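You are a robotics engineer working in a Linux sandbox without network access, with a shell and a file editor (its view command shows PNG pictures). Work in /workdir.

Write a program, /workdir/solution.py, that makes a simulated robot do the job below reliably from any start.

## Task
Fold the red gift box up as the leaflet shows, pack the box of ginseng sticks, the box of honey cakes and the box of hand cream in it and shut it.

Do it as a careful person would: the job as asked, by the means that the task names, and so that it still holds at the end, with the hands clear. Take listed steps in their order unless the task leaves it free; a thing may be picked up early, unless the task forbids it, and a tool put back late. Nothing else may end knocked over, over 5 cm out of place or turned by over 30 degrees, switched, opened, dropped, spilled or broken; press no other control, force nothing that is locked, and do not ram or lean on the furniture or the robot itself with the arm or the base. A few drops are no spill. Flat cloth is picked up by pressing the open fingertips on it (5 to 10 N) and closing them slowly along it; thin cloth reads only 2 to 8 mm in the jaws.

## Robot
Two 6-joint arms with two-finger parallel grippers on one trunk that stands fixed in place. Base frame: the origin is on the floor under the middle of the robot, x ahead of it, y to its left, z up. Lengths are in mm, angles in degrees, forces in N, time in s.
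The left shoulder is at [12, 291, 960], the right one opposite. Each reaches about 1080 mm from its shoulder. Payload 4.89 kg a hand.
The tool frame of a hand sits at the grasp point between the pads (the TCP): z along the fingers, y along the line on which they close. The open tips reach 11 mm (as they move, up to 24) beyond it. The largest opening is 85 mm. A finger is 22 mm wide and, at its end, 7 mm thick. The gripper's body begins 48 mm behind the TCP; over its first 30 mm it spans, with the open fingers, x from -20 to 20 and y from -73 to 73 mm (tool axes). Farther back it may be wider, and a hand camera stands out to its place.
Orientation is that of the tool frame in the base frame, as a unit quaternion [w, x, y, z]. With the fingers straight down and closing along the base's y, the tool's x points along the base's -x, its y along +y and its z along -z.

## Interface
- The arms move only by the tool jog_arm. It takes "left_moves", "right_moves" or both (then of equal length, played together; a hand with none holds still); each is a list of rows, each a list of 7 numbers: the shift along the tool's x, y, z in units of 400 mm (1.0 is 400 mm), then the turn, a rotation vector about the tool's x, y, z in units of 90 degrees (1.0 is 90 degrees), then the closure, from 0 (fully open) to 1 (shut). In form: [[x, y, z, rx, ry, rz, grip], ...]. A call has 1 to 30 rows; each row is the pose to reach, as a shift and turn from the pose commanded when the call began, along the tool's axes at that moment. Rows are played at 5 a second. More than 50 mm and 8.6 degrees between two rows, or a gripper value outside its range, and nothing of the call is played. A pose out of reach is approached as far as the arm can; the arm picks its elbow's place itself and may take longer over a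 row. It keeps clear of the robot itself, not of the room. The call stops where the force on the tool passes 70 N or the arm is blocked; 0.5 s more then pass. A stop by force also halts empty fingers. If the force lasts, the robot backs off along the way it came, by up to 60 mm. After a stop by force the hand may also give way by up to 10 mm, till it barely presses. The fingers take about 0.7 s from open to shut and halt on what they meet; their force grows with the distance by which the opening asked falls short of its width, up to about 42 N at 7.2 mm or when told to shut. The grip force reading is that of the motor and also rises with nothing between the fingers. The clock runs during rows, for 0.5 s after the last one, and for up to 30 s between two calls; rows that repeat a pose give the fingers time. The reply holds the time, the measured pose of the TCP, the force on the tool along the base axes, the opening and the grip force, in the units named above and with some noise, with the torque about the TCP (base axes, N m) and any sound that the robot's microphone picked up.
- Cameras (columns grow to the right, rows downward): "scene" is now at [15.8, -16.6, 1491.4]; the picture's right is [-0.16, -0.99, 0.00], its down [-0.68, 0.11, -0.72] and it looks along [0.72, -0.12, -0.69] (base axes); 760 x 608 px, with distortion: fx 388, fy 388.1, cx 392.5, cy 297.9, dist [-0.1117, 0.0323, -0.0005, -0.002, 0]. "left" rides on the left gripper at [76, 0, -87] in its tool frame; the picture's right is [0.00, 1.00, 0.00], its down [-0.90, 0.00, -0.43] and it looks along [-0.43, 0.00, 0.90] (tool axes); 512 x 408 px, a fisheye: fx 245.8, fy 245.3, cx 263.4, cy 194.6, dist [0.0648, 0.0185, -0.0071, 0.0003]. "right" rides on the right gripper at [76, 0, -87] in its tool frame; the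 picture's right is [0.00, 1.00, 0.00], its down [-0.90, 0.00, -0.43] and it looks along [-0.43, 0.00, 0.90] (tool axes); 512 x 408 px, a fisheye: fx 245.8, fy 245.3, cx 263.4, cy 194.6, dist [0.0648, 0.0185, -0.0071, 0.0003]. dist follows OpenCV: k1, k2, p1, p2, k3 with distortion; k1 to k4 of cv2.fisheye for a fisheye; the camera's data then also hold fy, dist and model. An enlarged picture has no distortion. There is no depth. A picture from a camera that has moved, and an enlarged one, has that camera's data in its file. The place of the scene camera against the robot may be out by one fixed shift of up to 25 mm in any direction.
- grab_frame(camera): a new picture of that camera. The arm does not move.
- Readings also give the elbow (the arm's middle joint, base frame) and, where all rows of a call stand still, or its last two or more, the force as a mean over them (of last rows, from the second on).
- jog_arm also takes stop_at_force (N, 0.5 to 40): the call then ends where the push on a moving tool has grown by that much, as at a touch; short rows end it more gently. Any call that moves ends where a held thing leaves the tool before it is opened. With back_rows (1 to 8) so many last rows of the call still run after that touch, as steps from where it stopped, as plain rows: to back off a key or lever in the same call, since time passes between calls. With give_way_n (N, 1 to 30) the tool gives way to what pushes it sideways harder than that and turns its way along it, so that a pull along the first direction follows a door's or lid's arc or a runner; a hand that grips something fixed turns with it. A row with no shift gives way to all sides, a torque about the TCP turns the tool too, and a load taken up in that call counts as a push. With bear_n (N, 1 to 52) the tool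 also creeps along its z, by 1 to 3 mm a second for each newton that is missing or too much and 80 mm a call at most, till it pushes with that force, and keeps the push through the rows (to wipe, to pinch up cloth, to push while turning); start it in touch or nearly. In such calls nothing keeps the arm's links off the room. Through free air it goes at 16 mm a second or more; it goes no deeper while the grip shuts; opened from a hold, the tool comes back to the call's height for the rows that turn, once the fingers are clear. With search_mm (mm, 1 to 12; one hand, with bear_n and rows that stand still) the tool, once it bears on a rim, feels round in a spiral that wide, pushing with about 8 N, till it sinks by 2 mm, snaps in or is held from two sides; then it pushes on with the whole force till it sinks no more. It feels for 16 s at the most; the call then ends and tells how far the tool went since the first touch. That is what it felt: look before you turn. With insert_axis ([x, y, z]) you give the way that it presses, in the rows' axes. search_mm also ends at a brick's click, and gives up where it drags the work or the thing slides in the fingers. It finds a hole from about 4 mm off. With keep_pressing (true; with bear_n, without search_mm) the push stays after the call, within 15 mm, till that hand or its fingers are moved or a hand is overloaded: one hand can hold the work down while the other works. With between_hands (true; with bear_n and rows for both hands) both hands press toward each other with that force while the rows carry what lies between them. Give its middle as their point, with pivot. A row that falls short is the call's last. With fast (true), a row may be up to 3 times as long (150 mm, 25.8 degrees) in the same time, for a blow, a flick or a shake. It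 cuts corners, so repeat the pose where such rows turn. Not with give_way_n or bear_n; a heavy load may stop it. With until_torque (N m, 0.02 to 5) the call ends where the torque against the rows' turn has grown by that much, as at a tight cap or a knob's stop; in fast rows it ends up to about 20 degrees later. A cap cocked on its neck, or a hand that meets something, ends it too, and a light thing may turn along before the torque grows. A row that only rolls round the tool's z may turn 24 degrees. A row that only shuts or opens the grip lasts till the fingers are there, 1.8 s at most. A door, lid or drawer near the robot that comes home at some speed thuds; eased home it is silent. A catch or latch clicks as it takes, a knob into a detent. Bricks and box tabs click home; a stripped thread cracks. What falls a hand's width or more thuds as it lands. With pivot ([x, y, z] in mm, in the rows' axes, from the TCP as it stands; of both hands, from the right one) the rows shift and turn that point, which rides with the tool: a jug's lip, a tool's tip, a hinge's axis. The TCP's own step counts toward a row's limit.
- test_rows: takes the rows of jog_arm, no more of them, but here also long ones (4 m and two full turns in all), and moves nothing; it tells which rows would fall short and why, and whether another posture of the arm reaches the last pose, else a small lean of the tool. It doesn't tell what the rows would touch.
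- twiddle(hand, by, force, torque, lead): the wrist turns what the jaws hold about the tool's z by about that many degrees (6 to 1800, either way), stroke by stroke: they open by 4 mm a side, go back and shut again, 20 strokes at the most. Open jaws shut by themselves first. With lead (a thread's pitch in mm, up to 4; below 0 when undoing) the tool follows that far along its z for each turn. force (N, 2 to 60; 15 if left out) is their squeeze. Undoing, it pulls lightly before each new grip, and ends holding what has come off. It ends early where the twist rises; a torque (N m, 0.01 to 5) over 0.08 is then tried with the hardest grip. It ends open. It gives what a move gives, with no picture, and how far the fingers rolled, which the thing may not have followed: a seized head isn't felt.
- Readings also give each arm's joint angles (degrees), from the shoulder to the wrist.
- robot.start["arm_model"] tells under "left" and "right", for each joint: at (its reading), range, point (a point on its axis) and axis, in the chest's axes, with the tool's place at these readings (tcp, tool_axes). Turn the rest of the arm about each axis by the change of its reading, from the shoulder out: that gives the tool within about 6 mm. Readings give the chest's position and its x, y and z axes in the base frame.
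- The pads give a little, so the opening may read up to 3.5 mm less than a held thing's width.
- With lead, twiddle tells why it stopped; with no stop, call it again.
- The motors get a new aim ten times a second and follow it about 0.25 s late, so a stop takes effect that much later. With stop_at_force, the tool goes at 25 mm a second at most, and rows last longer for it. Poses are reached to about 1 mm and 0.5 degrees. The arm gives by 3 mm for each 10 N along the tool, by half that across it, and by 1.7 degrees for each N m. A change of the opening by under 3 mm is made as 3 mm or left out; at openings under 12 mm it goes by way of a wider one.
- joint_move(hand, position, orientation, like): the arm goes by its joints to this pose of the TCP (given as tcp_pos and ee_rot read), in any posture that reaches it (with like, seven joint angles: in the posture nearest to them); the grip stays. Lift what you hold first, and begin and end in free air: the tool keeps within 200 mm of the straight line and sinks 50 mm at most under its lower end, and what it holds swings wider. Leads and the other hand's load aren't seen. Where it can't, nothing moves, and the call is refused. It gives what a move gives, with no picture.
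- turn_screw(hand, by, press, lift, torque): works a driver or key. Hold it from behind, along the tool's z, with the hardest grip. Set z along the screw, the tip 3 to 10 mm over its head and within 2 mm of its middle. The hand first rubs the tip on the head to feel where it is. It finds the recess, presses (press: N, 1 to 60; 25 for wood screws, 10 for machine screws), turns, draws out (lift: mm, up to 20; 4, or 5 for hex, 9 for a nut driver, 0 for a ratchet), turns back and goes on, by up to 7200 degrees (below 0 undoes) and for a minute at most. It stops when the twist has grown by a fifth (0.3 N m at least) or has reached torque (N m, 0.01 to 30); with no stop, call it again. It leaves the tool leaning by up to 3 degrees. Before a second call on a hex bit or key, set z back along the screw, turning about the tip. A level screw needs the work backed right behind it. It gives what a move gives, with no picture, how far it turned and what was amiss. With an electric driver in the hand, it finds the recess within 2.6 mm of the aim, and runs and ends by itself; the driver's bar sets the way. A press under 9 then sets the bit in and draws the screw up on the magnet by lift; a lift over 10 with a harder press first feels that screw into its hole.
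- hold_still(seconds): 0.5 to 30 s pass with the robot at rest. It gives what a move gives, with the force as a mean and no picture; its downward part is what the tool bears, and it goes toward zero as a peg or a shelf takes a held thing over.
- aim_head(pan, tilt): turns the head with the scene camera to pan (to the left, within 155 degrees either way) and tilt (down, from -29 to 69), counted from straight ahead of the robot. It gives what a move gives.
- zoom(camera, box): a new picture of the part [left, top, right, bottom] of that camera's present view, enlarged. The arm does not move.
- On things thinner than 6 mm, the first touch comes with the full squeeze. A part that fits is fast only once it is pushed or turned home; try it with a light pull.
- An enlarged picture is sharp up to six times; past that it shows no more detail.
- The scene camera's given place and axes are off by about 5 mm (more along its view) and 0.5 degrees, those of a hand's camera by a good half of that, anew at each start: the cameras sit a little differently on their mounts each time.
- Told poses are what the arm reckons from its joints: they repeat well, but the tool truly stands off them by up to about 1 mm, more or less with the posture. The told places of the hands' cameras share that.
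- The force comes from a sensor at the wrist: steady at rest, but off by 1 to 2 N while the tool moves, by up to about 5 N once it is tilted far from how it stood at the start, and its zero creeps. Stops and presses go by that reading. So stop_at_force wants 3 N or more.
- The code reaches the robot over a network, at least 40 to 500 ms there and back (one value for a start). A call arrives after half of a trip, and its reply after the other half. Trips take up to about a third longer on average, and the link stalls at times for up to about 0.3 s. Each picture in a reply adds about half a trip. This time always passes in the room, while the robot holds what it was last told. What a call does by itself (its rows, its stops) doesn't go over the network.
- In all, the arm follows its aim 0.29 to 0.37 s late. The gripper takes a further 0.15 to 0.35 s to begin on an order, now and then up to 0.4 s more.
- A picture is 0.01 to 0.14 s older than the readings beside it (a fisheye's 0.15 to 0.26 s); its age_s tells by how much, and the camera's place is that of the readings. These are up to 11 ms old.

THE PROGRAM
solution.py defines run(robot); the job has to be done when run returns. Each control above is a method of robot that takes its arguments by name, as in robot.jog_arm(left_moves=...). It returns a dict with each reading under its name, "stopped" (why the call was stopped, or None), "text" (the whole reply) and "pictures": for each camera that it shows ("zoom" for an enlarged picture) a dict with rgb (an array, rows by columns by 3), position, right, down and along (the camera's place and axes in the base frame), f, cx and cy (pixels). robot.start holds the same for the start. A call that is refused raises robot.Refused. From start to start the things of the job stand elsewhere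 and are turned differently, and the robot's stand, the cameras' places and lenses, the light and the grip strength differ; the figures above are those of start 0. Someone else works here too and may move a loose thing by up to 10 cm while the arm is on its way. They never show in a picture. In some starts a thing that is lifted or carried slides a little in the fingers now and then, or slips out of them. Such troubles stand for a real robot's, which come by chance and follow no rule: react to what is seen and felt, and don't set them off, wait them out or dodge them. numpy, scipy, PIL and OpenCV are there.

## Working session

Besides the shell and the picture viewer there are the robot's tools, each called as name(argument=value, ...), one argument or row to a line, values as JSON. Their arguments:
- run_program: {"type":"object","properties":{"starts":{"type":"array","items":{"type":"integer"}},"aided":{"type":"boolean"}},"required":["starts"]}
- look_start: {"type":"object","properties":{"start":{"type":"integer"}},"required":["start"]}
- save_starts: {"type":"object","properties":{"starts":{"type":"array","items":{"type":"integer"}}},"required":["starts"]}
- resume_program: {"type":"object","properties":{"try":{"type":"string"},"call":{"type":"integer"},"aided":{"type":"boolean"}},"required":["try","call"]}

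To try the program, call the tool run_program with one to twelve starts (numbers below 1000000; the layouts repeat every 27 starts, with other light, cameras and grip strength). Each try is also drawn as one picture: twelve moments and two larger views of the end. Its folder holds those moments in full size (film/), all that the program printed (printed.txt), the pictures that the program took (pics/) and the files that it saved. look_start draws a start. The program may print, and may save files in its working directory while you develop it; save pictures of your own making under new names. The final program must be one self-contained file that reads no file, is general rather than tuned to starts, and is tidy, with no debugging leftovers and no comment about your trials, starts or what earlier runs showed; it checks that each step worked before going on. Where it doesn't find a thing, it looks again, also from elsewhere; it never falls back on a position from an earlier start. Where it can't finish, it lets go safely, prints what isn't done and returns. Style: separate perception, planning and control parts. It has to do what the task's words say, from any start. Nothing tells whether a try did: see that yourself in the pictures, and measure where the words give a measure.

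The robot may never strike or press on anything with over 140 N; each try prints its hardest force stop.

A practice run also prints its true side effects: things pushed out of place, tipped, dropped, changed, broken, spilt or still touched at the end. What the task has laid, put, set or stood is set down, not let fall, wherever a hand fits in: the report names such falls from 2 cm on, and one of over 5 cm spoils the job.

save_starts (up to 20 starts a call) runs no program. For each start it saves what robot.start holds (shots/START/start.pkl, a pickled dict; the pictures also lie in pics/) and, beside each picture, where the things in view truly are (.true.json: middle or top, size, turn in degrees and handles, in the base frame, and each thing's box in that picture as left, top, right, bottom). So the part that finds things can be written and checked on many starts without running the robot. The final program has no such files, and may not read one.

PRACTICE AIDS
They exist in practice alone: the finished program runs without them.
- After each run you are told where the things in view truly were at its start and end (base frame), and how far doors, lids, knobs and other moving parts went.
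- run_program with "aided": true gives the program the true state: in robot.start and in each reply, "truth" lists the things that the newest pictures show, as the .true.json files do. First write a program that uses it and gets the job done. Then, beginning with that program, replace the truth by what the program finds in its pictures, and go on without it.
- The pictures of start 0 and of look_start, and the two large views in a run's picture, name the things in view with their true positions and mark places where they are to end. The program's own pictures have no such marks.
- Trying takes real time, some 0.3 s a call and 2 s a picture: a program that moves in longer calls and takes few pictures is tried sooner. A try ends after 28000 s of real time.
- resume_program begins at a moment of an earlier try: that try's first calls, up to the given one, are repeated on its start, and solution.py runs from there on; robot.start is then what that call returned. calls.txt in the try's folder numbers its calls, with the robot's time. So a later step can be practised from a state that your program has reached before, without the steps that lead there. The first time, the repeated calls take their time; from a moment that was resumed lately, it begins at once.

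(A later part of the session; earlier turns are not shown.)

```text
truly, at the start (base frame, mm): red gift box middle [688.0, -168.0, 726.0], turned -60.0 degrees; box of ginseng sticks middle [962.0, -452.0, 737.0], turned -43.0 degrees; red gift box inside top [691.0, -166.0, 728.0], turned -60.0 degrees; box of honey cakes middle [1025.0, -385.0, 737.0], turned -43.0 degrees; box of hand cream middle [1087.0, -317.0, 737.0], turned -43.0 degrees; red gift box left inner wall middle [579.0, 20.0, 726.0], turned to 0.0 degrees (shut 90.0, open 0.0); red gift box left wall top middle [600.0, -14.0, 726.0], turned to 0.0 degrees (shut 90.0, open 0.0); red gift box left outer wall middle [620.0, -50.0, 726.0], turned to -0.0 degrees (shut 90.0, open 0.0); red gift box left front ear middle [545.0, -110.0, 726.0], turned to -0.0 degrees (shut 90.0, open 0.0); red gift box left back ear middle [710.0, -15.0, 726.0], turned to 0.0 degrees (shut 90.0, open 0.0); red gift box right front ear middle [666.0, -320.0, 726.0], turned to -0.0 degrees (shut 90.0, open 0.0); red gift box left lid wing middle [796.0, 28.0, 726.0], turned to 0.0 degrees (shut 90.0, open 0.0); red gift box right inner wall middle [796.0, -356.0, 726.0], turned to 0.0 degrees (shut 90.0, open 0.0); red gift box right wall top middle [776.0, -321.0, 726.0], turned to 0.0 degrees (shut 90.0, open 0.0); red gift box right outer wall middle [756.0, -285.0, 726.0], turned to -0.0 degrees (shut 90.0, open 0.0); red gift box front wall middle [605.0, -216.0, 726.0], turned to -0.0 degrees (shut 90.0, open 0.0)
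truly, at the end (base frame, mm): red gift box middle [585.0, 58.0, 726.0], turned -90.0 degrees; box of ginseng sticks middle [582.0, 63.0, 736.0], turned -88.0 degrees; red gift box inside top [589.0, 58.0, 728.0], turned -90.0 degrees; box of honey cakes middle [581.0, 60.0, 753.0], turned -89.0 degrees; box of hand cream middle [580.0, 58.0, 770.0], turned -89.0 degrees; red gift box left inner wall middle [583.0, 275.0, 727.0], turned to 0.0 degrees (shut 90.0, open 0.0); red gift box left wall top middle [583.0, 235.0, 727.0], turned to 0.0 degrees (shut 90.0, open 0.0); red gift box left outer wall middle [584.0, 194.0, 727.0], turned to 0.0 degrees (shut 90.0, open 0.0); red gift box left front ear middle [489.0, 179.0, 727.0], turned to 0.0 degrees (shut 90.0, open 0.0); red gift box left back ear middle [679.0, 180.0, 727.0], turned to 0.0 degrees (shut 90.0, open 0.0); red gift box right inner wall middle [587.0, -159.0, 727.0], turned to 0.0 degrees (shut 90.0, open 0.0); red gift box left lid wing middle [775.0, 174.0, 727.0], turned to 0.0 degrees (shut 90.0, open 0.0); red gift box right wall top middle [586.0, -119.0, 727.0], turned to 0.0 degrees (shut 90.0, open 0.0); red gift box front wall middle [489.0, 57.0, 727.0], turned to 0.0 degrees (shut 90.0, open 0.0); red gift box back wall middle [682.0, 59.0, 726.0], turned to -0.0 degrees (shut 90.0, open 0.0); red gift box right outer wall middle [586.0, -78.0, 727.0], turned to 0.0 degrees (shut 90.0, open 0.0)
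truly, parts that move: red gift box left inner wall turns from 90 (shut) to 0 (open) degrees: 0 at the start, 0 to 0 on the way, 0 at the end; red gift box left wall top turns from 90 (shut) to 0 (open) degrees: 0 at the start, 0 to 0 on the way, 0 at the end; red gift box left outer wall turns from 90 (shut) to 0 (open) degrees: -0 at the start, -0 to -0 on the way, 0 at the end; red gift box left front ear turns from 90 (shut) to 0 (open) degrees: -0 at the start, -0 to -0 on the way, 0 at the end; red gift box left back ear turns from 90 (shut) to 0 (open) degrees: 0 at the start, 0 to 0 on the way, 0 at the end; red gift box right front ear turns from 90 (shut) to 0 (open) degrees: -0 at the start, -0 to -0 on the way, 0 at the end; red gift box left lid wing turns from 90 (shut) to 0 (open) degrees: 0 at the start, 0 to 0 on the way, 0 at the end; red gift box right inner wall turns from 90 (shut) to 0 (open) degrees: 0 at the start, 0 to 0 on the way, 0 at the end
The gift box is folded, packed and shut.

start 105: the program ran to its end; ended at 185 s after 119 calls; force stops 0; side effects: none; picture: runs/041_start105/film.png
truly, at the start (base frame, mm): red gift box middle [716.0, -84.0, 726.0], turned -20.0 degrees; box of ginseng sticks middle [960.0, -410.0, 737.0], turned -35.0 degrees; red gift box inside top [718.0, -80.0, 728.0], turned -20.0 degrees; box of honey cakes middle [1013.0, -334.0, 737.0], turned -35.0 degrees; box of hand cream middle [1065.0, -259.0, 737.0], turned -35.0 degrees; red gift box left back ear middle [635.0, 47.0, 726.0], turned to 0.0 degrees (shut 90.0, open 0.0); red gift box left lid wing middle [675.0, 135.0, 726.0], turned to 0.0 degrees (shut 90.0, open 0.0); red gift box left outer wall middle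 [589.0, -37.0, 726.0], turned to -0.0 degrees (shut 90.0, open 0.0); red gift box back wall middle [750.0, 6.0, 726.0], turned to -0.0 degrees (shut 90.0, open 0.0); red gift box left wall top middle [550.0, -23.0, 726.0], turned to 0.0 degrees (shut 90.0, open 0.0); red gift box lid middle [783.0, 95.0, 726.0], turned to -0.0 degrees (shut 90.0, open 0.0); red gift box left inner wall middle [513.0, -9.0, 726.0], turned to 0.0 degrees (shut 90.0, open 0.0); red gift box left front ear middle [570.0, -131.0, 726.0], turned to -0.0 degrees (shut 90.0, open 0.0); red gift box tuck flap middle [814.0, 181.0, 726.0], turned to -0.0 degrees (shut 90.0, open 0.0); red gift box front wall middle [683.0, -175.0, 726.0], turned to 0.0 degrees (shut 90.0, open 0.0); red gift box right back ear middle [863.0, -37.0, 726.0], turned to 0.0 degrees (shut 90.0, open 0.0)
truly, at the end (base frame, mm): red gift box middle [581.0, 60.0, 726.0], turned -89.0 degrees; box of ginseng sticks middle [578.0, 68.0, 736.0], turned -88.0 degrees; red gift box inside top [585.0, 60.0, 728.0], turned -89.0 degrees; box of honey cakes middle [578.0, 63.0, 753.0], turned -89.0 degrees; box of hand cream middle [578.0, 66.0, 770.0], turned -89.0 degrees; red gift box left inner wall middle [578.0, 277.0, 727.0], turned to 0.0 degrees (shut 90.0, open 0.0); red gift box left wall top middle [579.0, 237.0, 727.0], turned to 0.0 degrees (shut 90.0, open 0.0); red gift box left outer wall middle [579.0, 196.0, 727.0], turned to 0.0 degrees (shut 90.0, open 0.0); red gift box left front ear middle [484.0, 180.0, 727.0], turned to 0.0 degrees (shut 90.0, open 0.0); red gift box left back ear middle [675.0, 183.0, 727.0], turned to 0.2 degrees (shut 90.0, open 0.0); red gift box right inner wall middle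 [585.0, -157.0, 727.0], turned to 0.0 degrees (shut 90.0, open 0.0); red gift box left lid wing middle [771.0, 178.0, 727.0], turned to 0.0 degrees (shut 90.0, open 0.0); red gift box right wall top middle [584.0, -117.0, 727.0], turned to 0.0 degrees (shut 90.0, open 0.0); red gift box front wall middle [485.0, 59.0, 727.0], turned to 0.0 degrees (shut 90.0, open 0.0); red gift box back wall middle [678.0, 61.0, 727.0], turned to 0.0 degrees (shut 90.0, open 0.0); red gift box right outer wall middle [583.0, -76.0, 727.0], turned to 0.0 degrees (shut 90.0, open 0.0)
truly, parts that move: red gift box left back ear turns from 90 (shut) to 0 (open) degrees: 0 at the start, 0 to 0.2 on the way, 0.2 at the end; red gift box left lid wing turns from 90 (shut) to 0 (open) degrees: 0 at the start, 0 to 0 on the way, 0 at the end; red gift box left outer wall turns from 90 (shut) to 0 (open) degrees: -0 at the start, -0 to -0 on the way, 0 at the end; red gift box back wall turns from 90 (shut) to 0 (open) degrees: -0 at the start, -0 to -0 on the way, 0 at the end; red gift box left wall top turns from 90 (shut) to 0 (open) degrees: 0 at the start, 0 to 0 on the way, 0 at the end; red gift box lid turns from 90 (shut) to 0 (open) degrees: -0 at the start, -0 to -0 on the way, -0 at the end; red gift box left inner wall turns from 90 (shut) to 0 (open) degrees: 0 at the start, 0 to 0 on the way, 0 at the end; red gift box left front ear turns from 90 (shut) to 0 (open) degrees: -0 at the start, -0 to -0 on the way, 0 at the end
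The gift box is folded, packed and shut.

start 106: the program ran to its end; ended at 196 s after 125 calls; force stops 0; side effects: none; picture: runs/041_start106/film.png
truly, at the start (base frame, mm): red gift box middle [665.0, -160.0, 726.0], turned -52.0 degrees; box of ginseng sticks middle [959.0, -400.0, 737.0], turned -39.0 degrees; red gift box inside top [669.0, -158.0, 728.0], turned -52.0 degrees; box of honey cakes middle [1017.0, -329.0, 737.0], turned -39.0 degrees; box of hand cream middle [1075.0, -258.0, 737.0], turned -39.0 degrees; red gift box left lid wing middle [744.0, 49.0, 726.0], turned to 0.0 degrees (shut 90.0, open 0.0); red gift box left back ear middle [665.0, -6.0, 726.0], turned to 0.0 degrees (shut 90.0, open 0.0); red gift box left inner wall middle [531.0, 10.0, 726.0], turned to 0.0 degrees (shut 90.0, open 0.0); red gift box left wall top middle [556.0, -22.0, 726.0], turned to 0.0 degrees (shut 90.0, open 0.0); red gift box right front ear middle [666.0, -314.0, 726.0], turned to -0.0 degrees (shut 90.0, open 0.0); red gift box left outer wall middle [581.0, -54.0, 726.0], turned to -0.0 degrees (shut 90.0, open 0.0); red gift box front wall middle [590.0, -220.0, 726.0], turned to -0.0 degrees (shut 90.0, open 0.0); red gift box lid middle [816.0, -41.0, 726.0], turned to -0.0 degrees (shut 90.0, open 0.0); red gift box back wall middle [741.0, -100.0, 726.0], turned to -0.0 degrees (shut 90.0, open 0.0); red gift box left front ear middle [516.0, -124.0, 726.0], turned to -0.0 degrees (shut 90.0, open 0.0); red gift box right outer wall middle [750.0, -267.0, 726.0], turned to -0.0 degrees (shut 90.0, open 0.0)
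truly, at the end (base frame, mm): red gift box middle [585.0, 58.0, 726.0], turned -90.0 degrees; box of ginseng sticks middle [581.0, 65.0, 736.0], turned -88.0 degrees; red gift box inside top [589.0, 58.0, 728.0], turned -90.0 degrees; box of honey cakes middle [582.0, 61.0, 753.0], turned -89.0 degrees; box of hand cream middle [581.0, 59.0, 770.0], turned -90.0 degrees; red gift box left inner wall middle [583.0, 275.0, 727.0], turned to 0.0 degrees (shut 90.0, open 0.0); red gift box left wall top middle [584.0, 235.0, 727.0], turned to 0.0 degrees (shut 90.0, open 0.0); red gift box left outer wall middle [584.0, 194.0, 726.0], turned to 0.0 degrees (shut 90.0, open 0.0); red gift box left front ear middle [489.0, 179.0, 727.0], turned to 0.1 degrees (shut 90.0, open 0.0); red gift box left back ear middle [679.0, 180.0, 727.0], turned to 0.0 degrees (shut 90.0, open 0.0); red gift box right inner wall middle [586.0, -159.0, 727.0], turned to 0.0 degrees (shut 90.0, open 0.0); red gift box left lid wing middle [775.0, 174.0, 727.0], turned to 0.0 degrees (shut 90.0, open 0.0); red gift box right wall top middle [586.0, -119.0, 727.0], turned to 0.0 degrees (shut 90.0, open 0.0); red gift box front wall middle [488.0, 57.0, 727.0], turned to 0.0 degrees (shut 90.0, open 0.0); red gift box back wall middle [681.0, 59.0, 726.0], turned to -0.0 degrees (shut 90.0, open 0.0); red gift box right outer wall middle [586.0, -78.0, 727.0], turned to 0.1 degrees (shut 90.0, open 0.0)
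truly, parts that move: red gift box left lid wing turns from 90 (shut) to 0 (open) degrees: 0 at the start, 0 to 0 on the way, 0 at the end; red gift box left back ear turns from 90 (shut) to 0 (open) degrees: 0 at the start, 0 to 0 on the way, 0 at the end; red gift box left inner wall turns from 90 (shut) to 0 (open) degrees: 0 at the start, 0 to 0 on the way, 0 at the end; red gift box left wall top turns from 90 (shut) to 0 (open) degrees: 0 at the start, 0 to 0 on the way, 0 at the end; red gift box right front ear turns from 90 (shut) to 0 (open) degrees: -0 at the start, -0 to -0 on the way, 0 at the end; red gift box left outer wall turns from 90 (shut) to 0 (open) degrees: -0 at the start, -0 to -0 on the way, 0 at the end; red gift box front wall turns from 90 (shut) to 0 (open) degrees: -0 at the start, -0 to -0 on the way, 0 at the end; red gift box lid turns from 90 (shut) to 0 (open) degrees: -0 at the start, -0 to -0 on the way, 0 at the end
The gift box is folded, packed and shut.

start 102: the program ran to its end; ended at 185 s after 128 calls; force stops 0; side effects: none; picture: runs/041_start102/film.png
truly, at the start (base frame, mm): red gift box middle [706.0, -192.0, 726.0], turned -67.0 degrees; box of ginseng sticks middle [951.0, -425.0, 737.0], turned -47.0 degrees; red gift box inside top [709.0, -191.0, 728.0], turned -67.0 degrees; box of honey cakes middle [1019.0, -363.0, 737.0], turned -47.0 degrees; box of hand cream middle [1087.0, -300.0, 737.0], turned -47.0 degrees; red gift box left inner wall middle [621.0, 8.0, 726.0], turned to 0.0 degrees (shut 90.0, open 0.0); red gift box left wall top middle [637.0, -30.0, 726.0], turned to 0.0 degrees (shut 90.0, open 0.0); red gift box left outer wall middle [653.0, -67.0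, 726.0], turned to -0.0 degrees (shut 90.0, open 0.0); red gift box right front ear middle [666.0, -341.0, 726.0], turned to -0.0 degrees (shut 90.0, open 0.0); red gift box left front ear middle [571.0, -118.0, 726.0], turned to -0.0 degrees (shut 90.0, open 0.0); red gift box left back ear middle [746.0, -43.0, 726.0], turned to 0.0 degrees (shut 90.0, open 0.0); red gift box right inner wall middle [791.0, -392.0, 726.0], turned to 0.0 degrees (shut 90.0, open 0.0); red gift box right wall top middle [775.0, -355.0, 726.0], turned to 0.0 degrees (shut 90.0, open 0.0); red gift box right outer wall middle [759.0, -318.0, 726.0], turned to -0.0 degrees (shut 90.0, open 0.0); red gift box front wall middle [617.0, -230.0, 726.0], turned to -0.0 degrees (shut 90.0, open 0.0); red gift box left lid wing middle [837.0, -12.0, 726.0], turned to 0.0 degrees (shut 90.0, open 0.0)
truly, at the end (base frame, mm): red gift box middle [586.0, 59.0, 726.0], turned -90.0 degrees; box of ginseng sticks middle [584.0, 65.0, 736.0], turned -88.0 degrees; red gift box inside top [590.0, 59.0, 728.0], turned -90.0 degrees; box of honey cakes middle [583.0, 62.0, 753.0], turned -89.0 degrees; box of hand cream middle [583.0, 60.0, 770.0], turned -89.0 degrees; red gift box left inner wall middle [584.0, 276.0, 727.0], turned to 0.0 degrees (shut 90.0, open 0.0); red gift box left wall top middle [585.0, 235.0, 727.0], turned to 0.0 degrees (shut 90.0, open 0.0); red gift box left outer wall middle [585.0, 195.0, 726.0], turned to 0.0 degrees (shut 90.0, open 0.0); red gift box left front ear middle [490.0, 179.0, 727.0], turned to 0.0 degrees (shut 90.0, open 0.0); red gift box left back ear middle [680.0, 181.0, 727.0], turned to 0.0 degrees (shut 90.0, open 0.0); red gift box right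 inner wall middle [587.0, -159.0, 727.0], turned to 0.0 degrees (shut 90.0, open 0.0); red gift box left lid wing middle [776.0, 175.0, 727.0], turned to 0.0 degrees (shut 90.0, open 0.0); red gift box right wall top middle [587.0, -118.0, 727.0], turned to 0.0 degrees (shut 90.0, open 0.0); red gift box front wall middle [490.0, 58.0, 727.0], turned to 0.0 degrees (shut 90.0, open 0.0); red gift box back wall middle [683.0, 59.0, 726.0], turned to -0.0 degrees (shut 90.0, open 0.0); red gift box right outer wall middle [587.0, -77.0, 726.0], turned to 0.0 degrees (shut 90.0, open 0.0)
truly, parts that move: red gift box left inner wall turns from 90 (shut) to 0 (open) degrees: 0 at the start, 0 to 0 on the way, 0 at the end; red gift box left wall top turns from 90 (shut) to 0 (open) degrees: 0 at the start, 0 to 0 on the way, 0 at the end; red gift box left outer wall turns from 90 (shut) to 0 (open) degrees: -0 at the start, -0 to -0 on the way, 0 at the end; red gift box right front ear turns from 90 (shut) to 0 (open) degrees: -0 at the start, -0 to -0 on the way, 0 at the end; red gift box left front ear turns from 90 (shut) to 0 (open) degrees: -0 at the start, -0 to -0 on the way, 0 at the end; red gift box left back ear turns from 90 (shut) to 0 (open) degrees: 0 at the start, 0 to 0 on the way, 0 at the end; red gift box right inner wall turns from 90 (shut) to 0 (open) degrees: 0 at the start, 0 to 0 on the way, 0 at the end; red gift box right wall top turns from 90 (shut) to 0 (open) degrees: 0 at the start, 0 to 0 on the way, 0 at the end
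The gift box is folded, packed and shut.
```

```bash
cd /workdir; ls; wc -l src/*.py
```

```text
bak
dev
last.sh
lg.sh
mk.sh
pics
runs
sheet.py
shots
solution.py
src
start0
tmp
  162 src/a_model.py
  424 src/b_see.py
  448 src/c_plan.py
  168 src/d_control.py
  508 src/e_job.py
 1710 total
```

```bash
cd /workdir; grep -n -E "INHAND|honey|left the tool|!!" runs/041_start120/log.txt | cut -c1-220 | head -60; for d in runs/041_*; do echo $d $(grep -c land:3 $d/log.txt); done
```

```text
2:#2 choose_diagonal:8 l[-120.     0.   149.7] F[ 0.1  0.5 -0.1] g0 r[119.5  -0.4 149.2] F[ 0.2  0.5 -0.4] g0 |  BOX[-26.9   0.6   1. ]y1t0 ginse[331.2 -99.7  12. ]y-7t0 honey[342.4  -9.   12. ]y-7t0 hand [354.4  82.2  1
36:#46 carry:2 r[429.3 325.7  25.7] F[ 0.1  0.3 -1.7] g54 |  ginse[456.  360.5  26.9]y52t0 INHAND[42.6 -0.2 31.2] grip30 
37:#47 carry:2 r[411.6 301.4  49.9] F[ 0.8  0.7 -1.9] g54 |  ginse[438.7 335.7  51.9]y52t0 INHAND[42.7  0.5 30.5] grip30 
38:#48 carry:2 r[290.3 139.8  46.5] F[ 0.8  1.2 -1.5] g54 |  ginse[324.7 167.1  47.9]y39t0 INHAND[42.6  1.1 31.1] grip30 
39:#49 carry:2 r[244.6  29.4  61.3] F[ 0.4  1.6 -1.3] g54 |  ginse[281.3  53.6  62.9]y34t0 INHAND[42.7  1.2 31. ] grip31 
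40:#50 carry:2 r[190.5 -10.7 116. ] F[-0.3  1.5 -1.6] g54 |  ginse[233.6  -3.8 118.9]y9t5 INHAND[42.6  0.5 30.4] grip30 
41:#51 carry:2 r[-14.9 -10.8 116.3] F[ 1.   0.9 -0.8] g54 |  ginse[ 29.5 -12.3 118.9]y-1t5 INHAND[43.4  1.1 30.2] grip30 
43:#55 carry:2 r[-46.7 -11.8 123.7] F[ 0.4  0.3 -0.2] g54 |  ginse[ -3.5 -12.  112.9]y1t17 INHAND[43.2  1.1 30.8] grip30 
44:#56 carry:2 r[-46.2  -6.5  63.6] F[ 0.3  0.2 -1.2] g54 |  ginse[-2.5 -7.  52.9]y1t17 INHAND[43.8  1.4 30.8] grip30 
45:#57 put_in:8 r[-46.4  -4.9  43.3] F[-0.1  0.5  0. ] g54 |  ginse[-3.5 -5.  32.9]y1t17 INHAND[43.   0.9 30.5] grip30 
50:== STEP 15 after call 61 t=76.8 real=193: pack the box of honey cakes
53:  GOOD#66 honey scene r330 None None
54:  GOOD#67 honey scene r330 [1006.8 -321.4  746.1] 143 ERR[5.3 0.9] y0.1
55:  GOOD#68 honey scene r160 [1009.2 -325.   746.1] 143 ERR[ 9.4 -0.4] y-0.2
57:  GOOD#70 honey right r200 [1004.  -320.2  746.1] 143 ERR[2.3 0.2] y-0.3
59:  GOOD#72 honey right r200 [1002.1 -319.4  746.1] 143 ERR[ 0.3 -0.2] y-0.2
62:#75 carry:2 r[360.6 386.7  24.7] F[ 0.5  0.7 -1.6] g52 |  honey[383.7 416.4  24.9]y52t0 INHAND[36.2  0.1 30.9] grip30 
63:#76 carry:2 r[342.7 363.4  49.9] F[ 0.3  0.4 -1.1] g52 |  honey[366.4 393.6  50.9]y52t0 INHAND[37.2  0.2 30.3] grip30 
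64:#77 carry:2 r[290.7 139.8  44.4] F[0.4 0.9 0.1] g41 |  honey[329.4 229.    7.9]y50t0 row 6 (right hand): the held thing left the tool; the commanded 
67:!! Could not pack the box of honey cakes: it isn't in the fingers
74:  INBOX box of honey cakes False
76:  INBOX box of honey cakes False
78:  GOOD#92 honey scene r330 None None
79:  GOOD#93 honey scene r330 [ 817.  -270.2  746.1] 141 ERR[ 4.3 -0.6] y-0.3
80:  GOOD#94 honey scene r160 [ 816.4 -270.3  746.1] 141 ERR[ 3.9 -1. ] y-0.4
82:  GOOD#96 honey right r200 [ 815.9 -268.3  746.1] 141 ERR[2.2 0.2] y-0.3
84:  GOOD#98 honey right r200 [ 814.7 -266.6  746.1] 141 ERR[0.3 0.8] y-0.3
87:#101 carry:2 r[305.7 200.8  25.7] F[ 0.5  0.2 -1. ] g52 |  honey[329.3 229.   23.9]y50t0 INHAND[34.9 -0.2 32.6] grip30 
88:#102 carry:2 r[285.8 177.3  50.5] F[ 0.   0.2 -1.3] g52 |  honey[310.  205.3  48.9]y50t0 INHAND[35.1  0.5 32.4] grip30 
89:#103 carry:2 r[290.4 140.1  46.2] F[ 0.4  1.2 -0.9] g52 |  honey[318.5 164.2  44.9]y40t0 INHAND[35.3 -0.3 32.2] grip30 
90:#104 carry:2 r[244.7  29.3  61.3] F[ 0.1  0.5 -0.5] g52 |  honey[275.2  50.7  59.9]y35t0 INHAND[35.3  0.1 32.5] grip30 
91:#105 carry:2 r[189.9 -10.7 116.1] F[ 0.6  1.  -0.8] g52 |  honey[226.5  -4.8 115.9]y10t5 INHAND[35.4  0.6 31.8] grip30 
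92:#106 carry:2 r[-15.3 -10.8 116.6] F[0.4 0.7 0.1] g52 |  honey[ 22.4 -11.4 114.9]y0t5 INHAND[35.8  0.8 32.8] grip30 
94:#110 carry:2 r[-39.  -11.4 123.6] F[ 0.3 -0.2 -0.5] g52 |  honey[ -2.5 -11.  116.9]y1t10 INHAND[35.4  0.1 32.1] grip30 
95:#111 carry:2 r[-38.8  -6.1  63.8] F[-0.2  0.7 -0.3] g52 |  honey[-1.4 -6.  56.9]y1t10 INHAND[36.2  0.6 32.4] grip30 
96:#112 put_in:8 r[-38.9  -5.1  44.6] F[-0.1  0.5  1.3] g52 |  honey[-1.4 -5.  37.9]y1t9 INHAND[26.8  1.8 58.3] grip30 INHAND[36.3  0.5 32.4] grip30 row 5 (right hand): the force on the tool changed by as much as 
98:#114 put_in:9 r[-39.2  -4.3  43.5] F[-0.1  0.3  0.8] g58 |  honey[-3.4 -4.  27.9]y1t0 
101:  INBOX box of honey cakes True
113:#130 carry:2 r[285.5 442.6  27.3] F[ 1.   1.  -0.7] g42 |  hand [311.3 474.2  26.9]y51t0 INHAND[34.8  1.  43.8] grip30 
114:#131 carry:2 r[266.6 419.3  52.8] F[0.9 0.3 0.1] g42 |  hand [292.  450.5  52.9]y51t0 INHAND[34.6  1.  43. ] grip29 
115:#132 carry:2 r[289.5 140.3  45.5] F[ 0.6  0.9 -0.1] g42 |  hand [320.6 166.1  45.9]y39t0 INHAND[34.9  0.2 43. ] grip29 
116:#133 carry:2 r[244.7  29.7  59.8] F[ 0.4  0.6 -0.8] g42 |  hand [278.3  52.6  59.9]y34t0 INHAND[35.1  0.7 43.1] grip29 
117:#134 carry:2 r[190.1 -10.6 115.6] F[0.3 0.7 0.1] g42 |  hand [230.6  -4.9 116.9]y9t5 INHAND[35.5  1.3 43. ] grip29 
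118:#135 carry:2 r[-14.9  -9.9 116.4] F[0.3 1.3 0.5] g42 |  hand [ 26.5 -11.5 116.9]y-1t5 INHAND[35.9  1.5 43.2] grip30 
120:#139 carry:2 r[-43.9 -10.4 145.1] F[ 0.4  1.  -0.4] g42 |  hand [ -3.6 -11.3 138.9]y0t10 INHAND[35.2  1.4 43.1] grip29 
121:#140 carry:2 r[-44.3  -5.8  85.1] F[ 0.2  1.1 -0.1] g42 |  hand [-3.6 -6.3 78.9]y0t10 INHAND[35.4  0.9 43.4] grip30 
122:#141 put_in:8 r[-44.6  -3.5  64.9] F[-0.1  0.4  0.7] g42 |  hand [-3.5 -4.3 58.9]y0t10 INHAND[35.9  1.2 43.4] grip29 
123:#142 put_in:9 r[-43.7  -3.6  64.5] F[-0.4  0.6  0.9] g48 |  hand [-6.5 -3.3 44.9]y0t0 INHAND[23.6  3.7 70.2] grip0 
127:!! The gift box is folded, packed and shut.
runs/041_start102 1
runs/041_start105 1
runs/041_start106 1
runs/041_start116 1
runs/041_start118 1
runs/041_start120 1
runs/041_start122 1
runs/041_start123 1
runs/041_start124 1
runs/041_start125 1
runs/041_start126 1
runs/041_start127 1
```

```bash
cd /workdir; cat src/a_model.py src/d_control.py
```

```text
"""Folds the red gift box, packs the three small boxes in it and shuts it.

The box frame lies on the table under the middle of the box's floor: x runs along the long
side to the right, y towards the lid, z up. Lengths are in mm, angles in degrees, forces in N.
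A fold angle is 0 on the flat blank and 90 on the finished box.
"""
import re
from dataclasses import dataclass, field, replace
from functools import partial
from typing import NamedTuple

import cv2
import numpy as np
from scipy.spatial.transform import Rotation


# ======================================================================================
# Geometry, and the things of the job
# ======================================================================================

def vec(*values):
    return np.array(values, float)


def sind(degrees):
    return np.sin(np.radians(degrees))


def cosd(degrees):
    return np.cos(np.radians(degrees))


def unit(v):
    return v / np.linalg.norm(v, axis=-1, keepdims=True)


def wrap(degrees):
    return (degrees + 180) % 360 - 180


def turn(axis, degrees):
    return cv2.Rodrigues(np.radians(degrees) * np.asarray(axis, float))[0]


def direction(degrees):
    return vec(cosd(degrees), sind(degrees), 0)


class Mishap(Exception):
    """Something didn't go as planned; the step has to be begun again or given up."""


X, Y, Z = np.eye(3)
LEFT, RIGHT = -1, 1
FRONT, BACK = -1, 1
SIDE = {LEFT: "left", RIGHT: "right"}
WALL = {FRONT: "front", BACK: "back"}

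CARD = 3.0          # thickness
WALL_Y = 59.0       # hinges of the front and back walls
EAR_X = 95.0        # hinges of the ears
SIDE_X = 98.3       # hinges of the outer side walls
WING_X = 87.0       # hinges of the lid's wings
RIM_Z = 76.5        # the lid's hinge on the finished box
LID_LENGTH = 114.4


class Panel(NamedTuple):
    """A convex piece of the blank. Each corner comes with the kind of the edge that starts there:
    "c" is cut, "f" is a fold and "-" is not straight enough to be measured."""
    parent: str
    hinge: tuple
    axis: np.ndarray
    corners: list
    edges: str


def blank_panels():
    def oblong(x, y0, y1):
        return [(-x, y0), (x, y0), (x, y1), (-x, y1)]

    flap = [(81, 248.4), (81, 299), (78.6, 308), (72, 314.6), (63, 317)]
    panels = {
        "floor": Panel("", (0, 0), X, oblong(SIDE_X, -WALL_Y, WALL_Y), "ffff"),
        "front": Panel("floor", (0, -WALL_Y), -X, [(96, -59), (-96, -59), (-96, -134.5), (-12, -134.5),
                                                   (12, -134.5), (96, -134.5)], "ffc-cf"),
        "back": Panel("floor", (0, WALL_Y), X, oblong(96, WALL_Y, 134), "ffff"),
        "lid": Panel("back", (0, 134), X, oblong(WING_X, 134, 248.4), "ffff"),
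        "flap": Panel("lid", (0, 248.4), X, flap + [(-x, y) for x, y in flap[::-1]], "cccccccccf"),
    }
    ear = [(95, 62), (146, 62.5), (149, 66), (149, 117), (125, 130.5), (95, 132)]
    wing = [(87, 138), (98, 139), (120, 149), (140, 168), (152, 187), (152, 219), (87, 243)]
    outer = [(SIDE_X, -60.5), (173.3, -60.5), (173.3, 60.5), (SIDE_X, 60.5)]
    strip = [(173.3, -57), (180.1, -57), (180.1, 57), (173.3, 57)]
    inner = [(180.1, -57), (254, -53), (254, -17), (254, 17), (254, 53), (180.1, 57)]
    for side, name in SIDE.items():
        parts = [("front ear", "front", EAR_X, [(x, -y) for x, y in ear], "c-cccf"),
                 ("back ear", "back", EAR_X, ear, "c-cccf"),
                 ("wing", "lid", WING_X, wing, "ccccccf"),
                 ("outer", "floor", SIDE_X, outer, "cfcf"),
                 ("strip", f"{name} outer", 173.3, strip, "----"),
                 ("inner", f"{name} strip", 180.1, inner, "c-c-cf")]
        for part, parent, x, corners, edges in parts:
            panels[f"{name} {part}"] = Panel(parent, (side * x, 0), -side * Y,
                                             [(side * a, b) for a, b in corners], edges)
    return panels


PANELS = blank_panels()


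@dataclass
class Box:
    """Where the gift box is in the base frame, and how far its panels are folded."""
    origin: np.ndarray
    yaw: float
    folds: dict = field(default_factory=lambda: dict.fromkeys(PANELS, 0.0))

    @property
    def axes(self):
        return turn(Z, self.yaw)

    def to_base(self, points):
        return self.origin + np.asarray(points, float) @ self.axes.T

    def from_base(self, points):
        return (points - self.origin) @ self.axes

    def folded(self, folds):
        return replace(self, folds={**self.folds, **folds})

    def placements(self):
        """Rotations and shifts that take each panel from the flat blank to the base frame."""
        placed = {"": (self.axes, self.origin)}
        for name, panel in PANELS.items():
            rotation, shift = placed[panel.parent]
            hinge = vec(*panel.hinge, CARD / 2)
            fold = turn(panel.axis, self.folds[name])
            placed[name] = rotation @ fold, shift + rotation @ (hinge - fold @ hinge)
        return tuple(np.array([placed[name][k] for name in PANELS]) for k in (0, 1))


class Good(NamedTuple):
    name: str
    length: float
    width: float
    hue: float      # see Tones


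class Spot(NamedTuple):
    """Where a good lies: the middle of its top face and the direction of its length."""
    middle: np.ndarray
    heading: float


GOODS = [Good("box of ginseng sticks", 125, 54, 274),
         Good("box of honey cakes", 110, 52, 126),
         Good("box of hand cream", 120, 42, 170)]
GOOD_HEIGHT = 17.0
TRAY_FLOOR = 4.0
ROUGH_TABLE_HEIGHT = 725.0      # only to start the search; the cameras and the fingers measure it



# ======================================================================================
# Control
# ======================================================================================

ROWS_PER_CALL = 30
SHIFT_UNIT, TURN_UNIT = 400.0, 90.0
STIFFNESS = 3.3     # N/mm along the tool


class Aim(NamedTuple):
    """What a row of jog_arm commands, in the base frame."""
    tcp: np.ndarray
    axes: np.ndarray
    gap: float


def rows_between(start, aims, step):
    """Aims no more than `step` mm and 8 degrees apart, from `start` through the given ones."""
    rows = []
    for aim in aims:
        swing = Rotation.from_matrix(start.axes.T @ aim.axes).as_rotvec()
        count = int(max(np.linalg.norm(aim.tcp - start.tcp) / step, np.degrees(np.linalg.norm(swing)) / 8)) + 1
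        for share in np.arange(1, count + 1) / count:
            rows.append(Aim(start.tcp + share * (aim.tcp - start.tcp),
                            start.axes @ Rotation.from_rotvec(share * swing).as_matrix(),
                            start.gap + share * (aim.gap - start.gap)))
        start = aim
    return rows


def jog_row(start, aim):
    shift = start.axes.T @ (aim.tcp - start.tcp) / SHIFT_UNIT
    swing = Rotation.from_matrix(start.axes.T @ aim.axes).as_rotvec(degrees=True) / TURN_UNIT
    return [float(v) for v in (*shift, *swing, np.clip(1 - aim.gap / FULL_GAP, 0, 1))]


class Arms:
    """Moves the hands through poses given in `frame`, and reads what they feel in that frame."""

    def __init__(self, robot, frame):
        self.robot, self.frame = robot, frame
        self.reading, self.clicks = robot.start, 0
        self.aims = {hand: self.measured(hand, min(self.gap(hand), FULL_GAP)) for hand in SIDE}
        self.unsure = set()     # hands whose commanded pose was lost in a stop

    def read(self, hand, name):
        return np.array(self.reading[f"{SIDE[hand]}_{name}"], float)

    def measured(self, hand, gap):
        axes = Rotation.from_quat(np.roll(self.read(hand, "ee_rot"), -1)).as_matrix()
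        return Aim(self.read(hand, "tcp_pos"), axes, gap)

    def in_frame(self, aim):
        return Pose(aim.tcp + aim.axes[:, 2] * tip_reach(aim.gap), aim.axes, aim.gap).in_frame(self.frame)

    def pose(self, hand):
        return self.in_frame(self.aims[hand])

    def tip(self, hand):
        return self.in_frame(self.measured(hand, self.aims[hand].gap)).tip

    def gap(self, hand):
        return float(self.read(hand, "finger_gap"))

    def force(self, hand):
        return self.read(hand, "contact_force") @ self.frame.axes

    def is_loaded(self, hand):
        return np.linalg.norm(self.force(hand)) > 3.5

    def take(self, reply):
        self.reading = reply
        self.clicks += sum(line.count("click") for line in reply["text"].splitlines() if line.startswith("heard"))

    def wait(self, seconds):
        self.take(self.robot.hold_still(seconds=seconds))

    def go(self, hand, *poses, **options):
        return self.go_together({hand: poses}, **options)

    def go_together(self, ways, step=40.0, limit=None):
        """Returns False if the push grew by `limit` on the way. Any other hindrance is a mishap."""
        ways = {hand: [Aim(pose.tcp, pose.axes, pose.gap) for pose in (p.in_base(self.frame) for p in way)]
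                for hand, way in ways.items()}
        while any(ways.values()):
            self.recover_aims()
            ways = {hand: rows_between(self.aims[hand], way, step) for hand, way in ways.items() if way}
            resting = {hand: [aim] for hand, aim in self.aims.items() if hand not in ways and self.is_loaded(hand)}
            count = min(max(map(len, ways.values())), ROWS_PER_CALL)
            played, stop = self.play({hand: (way + way[-1:] * count)[:count] for hand, way in ways.items()}, limit)
            touched = "as much as was asked" in stop
            if stop and not touched and "left the tool" not in stop:
                raise Mishap(stop)
            if stop and resting:
                self.play(resting)
            if touched:
                return False
            ways = {hand: way[min(played, len(way) - bool(stop)):] for hand, way in ways.items()}
        return True

    def play(self, rows, limit=None):
        """One call of jog_arm. Returns how many rows were played, and why it stopped if it did.
        A stop makes the robot forget what both hands were aiming at."""
        moves = {f"{SIDE[hand]}_moves": [jog_row(self.aims[hand], aim) for aim in aims] for hand, aims in rows.items()}
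        self.take(self.robot.jog_arm(**moves, **({"stop_at_force": limit} if limit else {})))
        shortfall = re.search(r"\w+ hand out of reach.*", self.reading["text"])
        stop = self.reading["stopped"] or (shortfall[0] if shortfall else "")
        row = re.search(r"row (\d+)", stop)
        played = int(row[1]) if row else max(map(len, rows.values()))
        self.aims.update({hand: aims[played - 1] for hand, aims in rows.items()})
        if stop:
            self.aims = {hand: self.measured(hand, aim.gap) for hand, aim in self.aims.items()}
            self.unsure = set(SIDE)
        return played, stop

    def recover_aims(self):
        """A hand at rest in free air stands where it is commanded."""
        if not all(map(self.is_loaded, self.unsure)):
            self.wait(0.5)
            for hand in [hand for hand in self.unsure if not self.is_loaded(hand)]:
                self.aims[hand] = self.measured(hand, self.aims[hand].gap)
                self.unsure.remove(hand)

    def set_gap(self, hand, gap):
        self.go(hand, *[self.pose(hand).opened(gap)] * 4)

    def press(self, hand, contact, force):
        """Bears down with the force where the fingers are expected to touch at the pose `contact`."""
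        zero = self.force(hand)
        self.go(hand, contact.moved(z=6))
        pose = contact.moved(z=-force / 3.6)
        for _ in range(4):
            self.go(hand, pose, step=3)
            excess = self.force(hand) - zero - force * Z
            if np.linalg.norm(excess) < 0.12 * force + 1:
                break
            pose = pose.moved(*(excess / STIFFNESS))

    def land(self, poses, force):
        """Lowers the hands till each bears on the table with about that force.
        Returns for each the height at which it begins to touch, and the force reading in free air."""
        self.go_together({hand: [pose.level(7)] for hand, pose in poses.items()})
        zeros = {hand: self.force(hand) for hand in poses}
        heights = dict.fromkeys(poses, 2.0)
        for _ in range(8):
            self.go_together({hand: [pose.level(heights[hand])] for hand, pose in poses.items()}, step=3)
            loads = {hand: (self.force(hand) - zeros[hand])[2] for hand in poses}
            touch = {hand: heights[hand] + loads[hand] / STIFFNESS for hand in poses}
            if all(abs(load - force) < 1.2 for load in loads.values()):
                return touch, zeros
            heights = {hand: touch[hand] - (1.8 if loads[hand] < 0.8 else force / STIFFNESS) for hand in poses}
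        raise Mishap("the fingers find no table")

    def bear_on_edge(self, hand, pose_at, force, outward):
        """Presses a pad on an edge of the flat card. Returns the squeeze that gives the force."""
        clear = pose_at(0, -8)
        self.go(hand, clear.moved(z=100))
        touch, zeros = self.land({hand: clear}, 3.5)
        lift, squeeze = touch[hand] - 3 / STIFFNESS - clear.tip[2], force / 2.5
        for _ in range(6):
            self.go(hand, pose_at(0, squeeze).moved(z=lift), step=3)
            missing = force - (self.force(hand) - zeros[hand]) @ outward
            if missing < 1:
                return squeeze
            squeeze += min(4, missing / 1.6)
        raise Mishap("the pad finds no edge")
```

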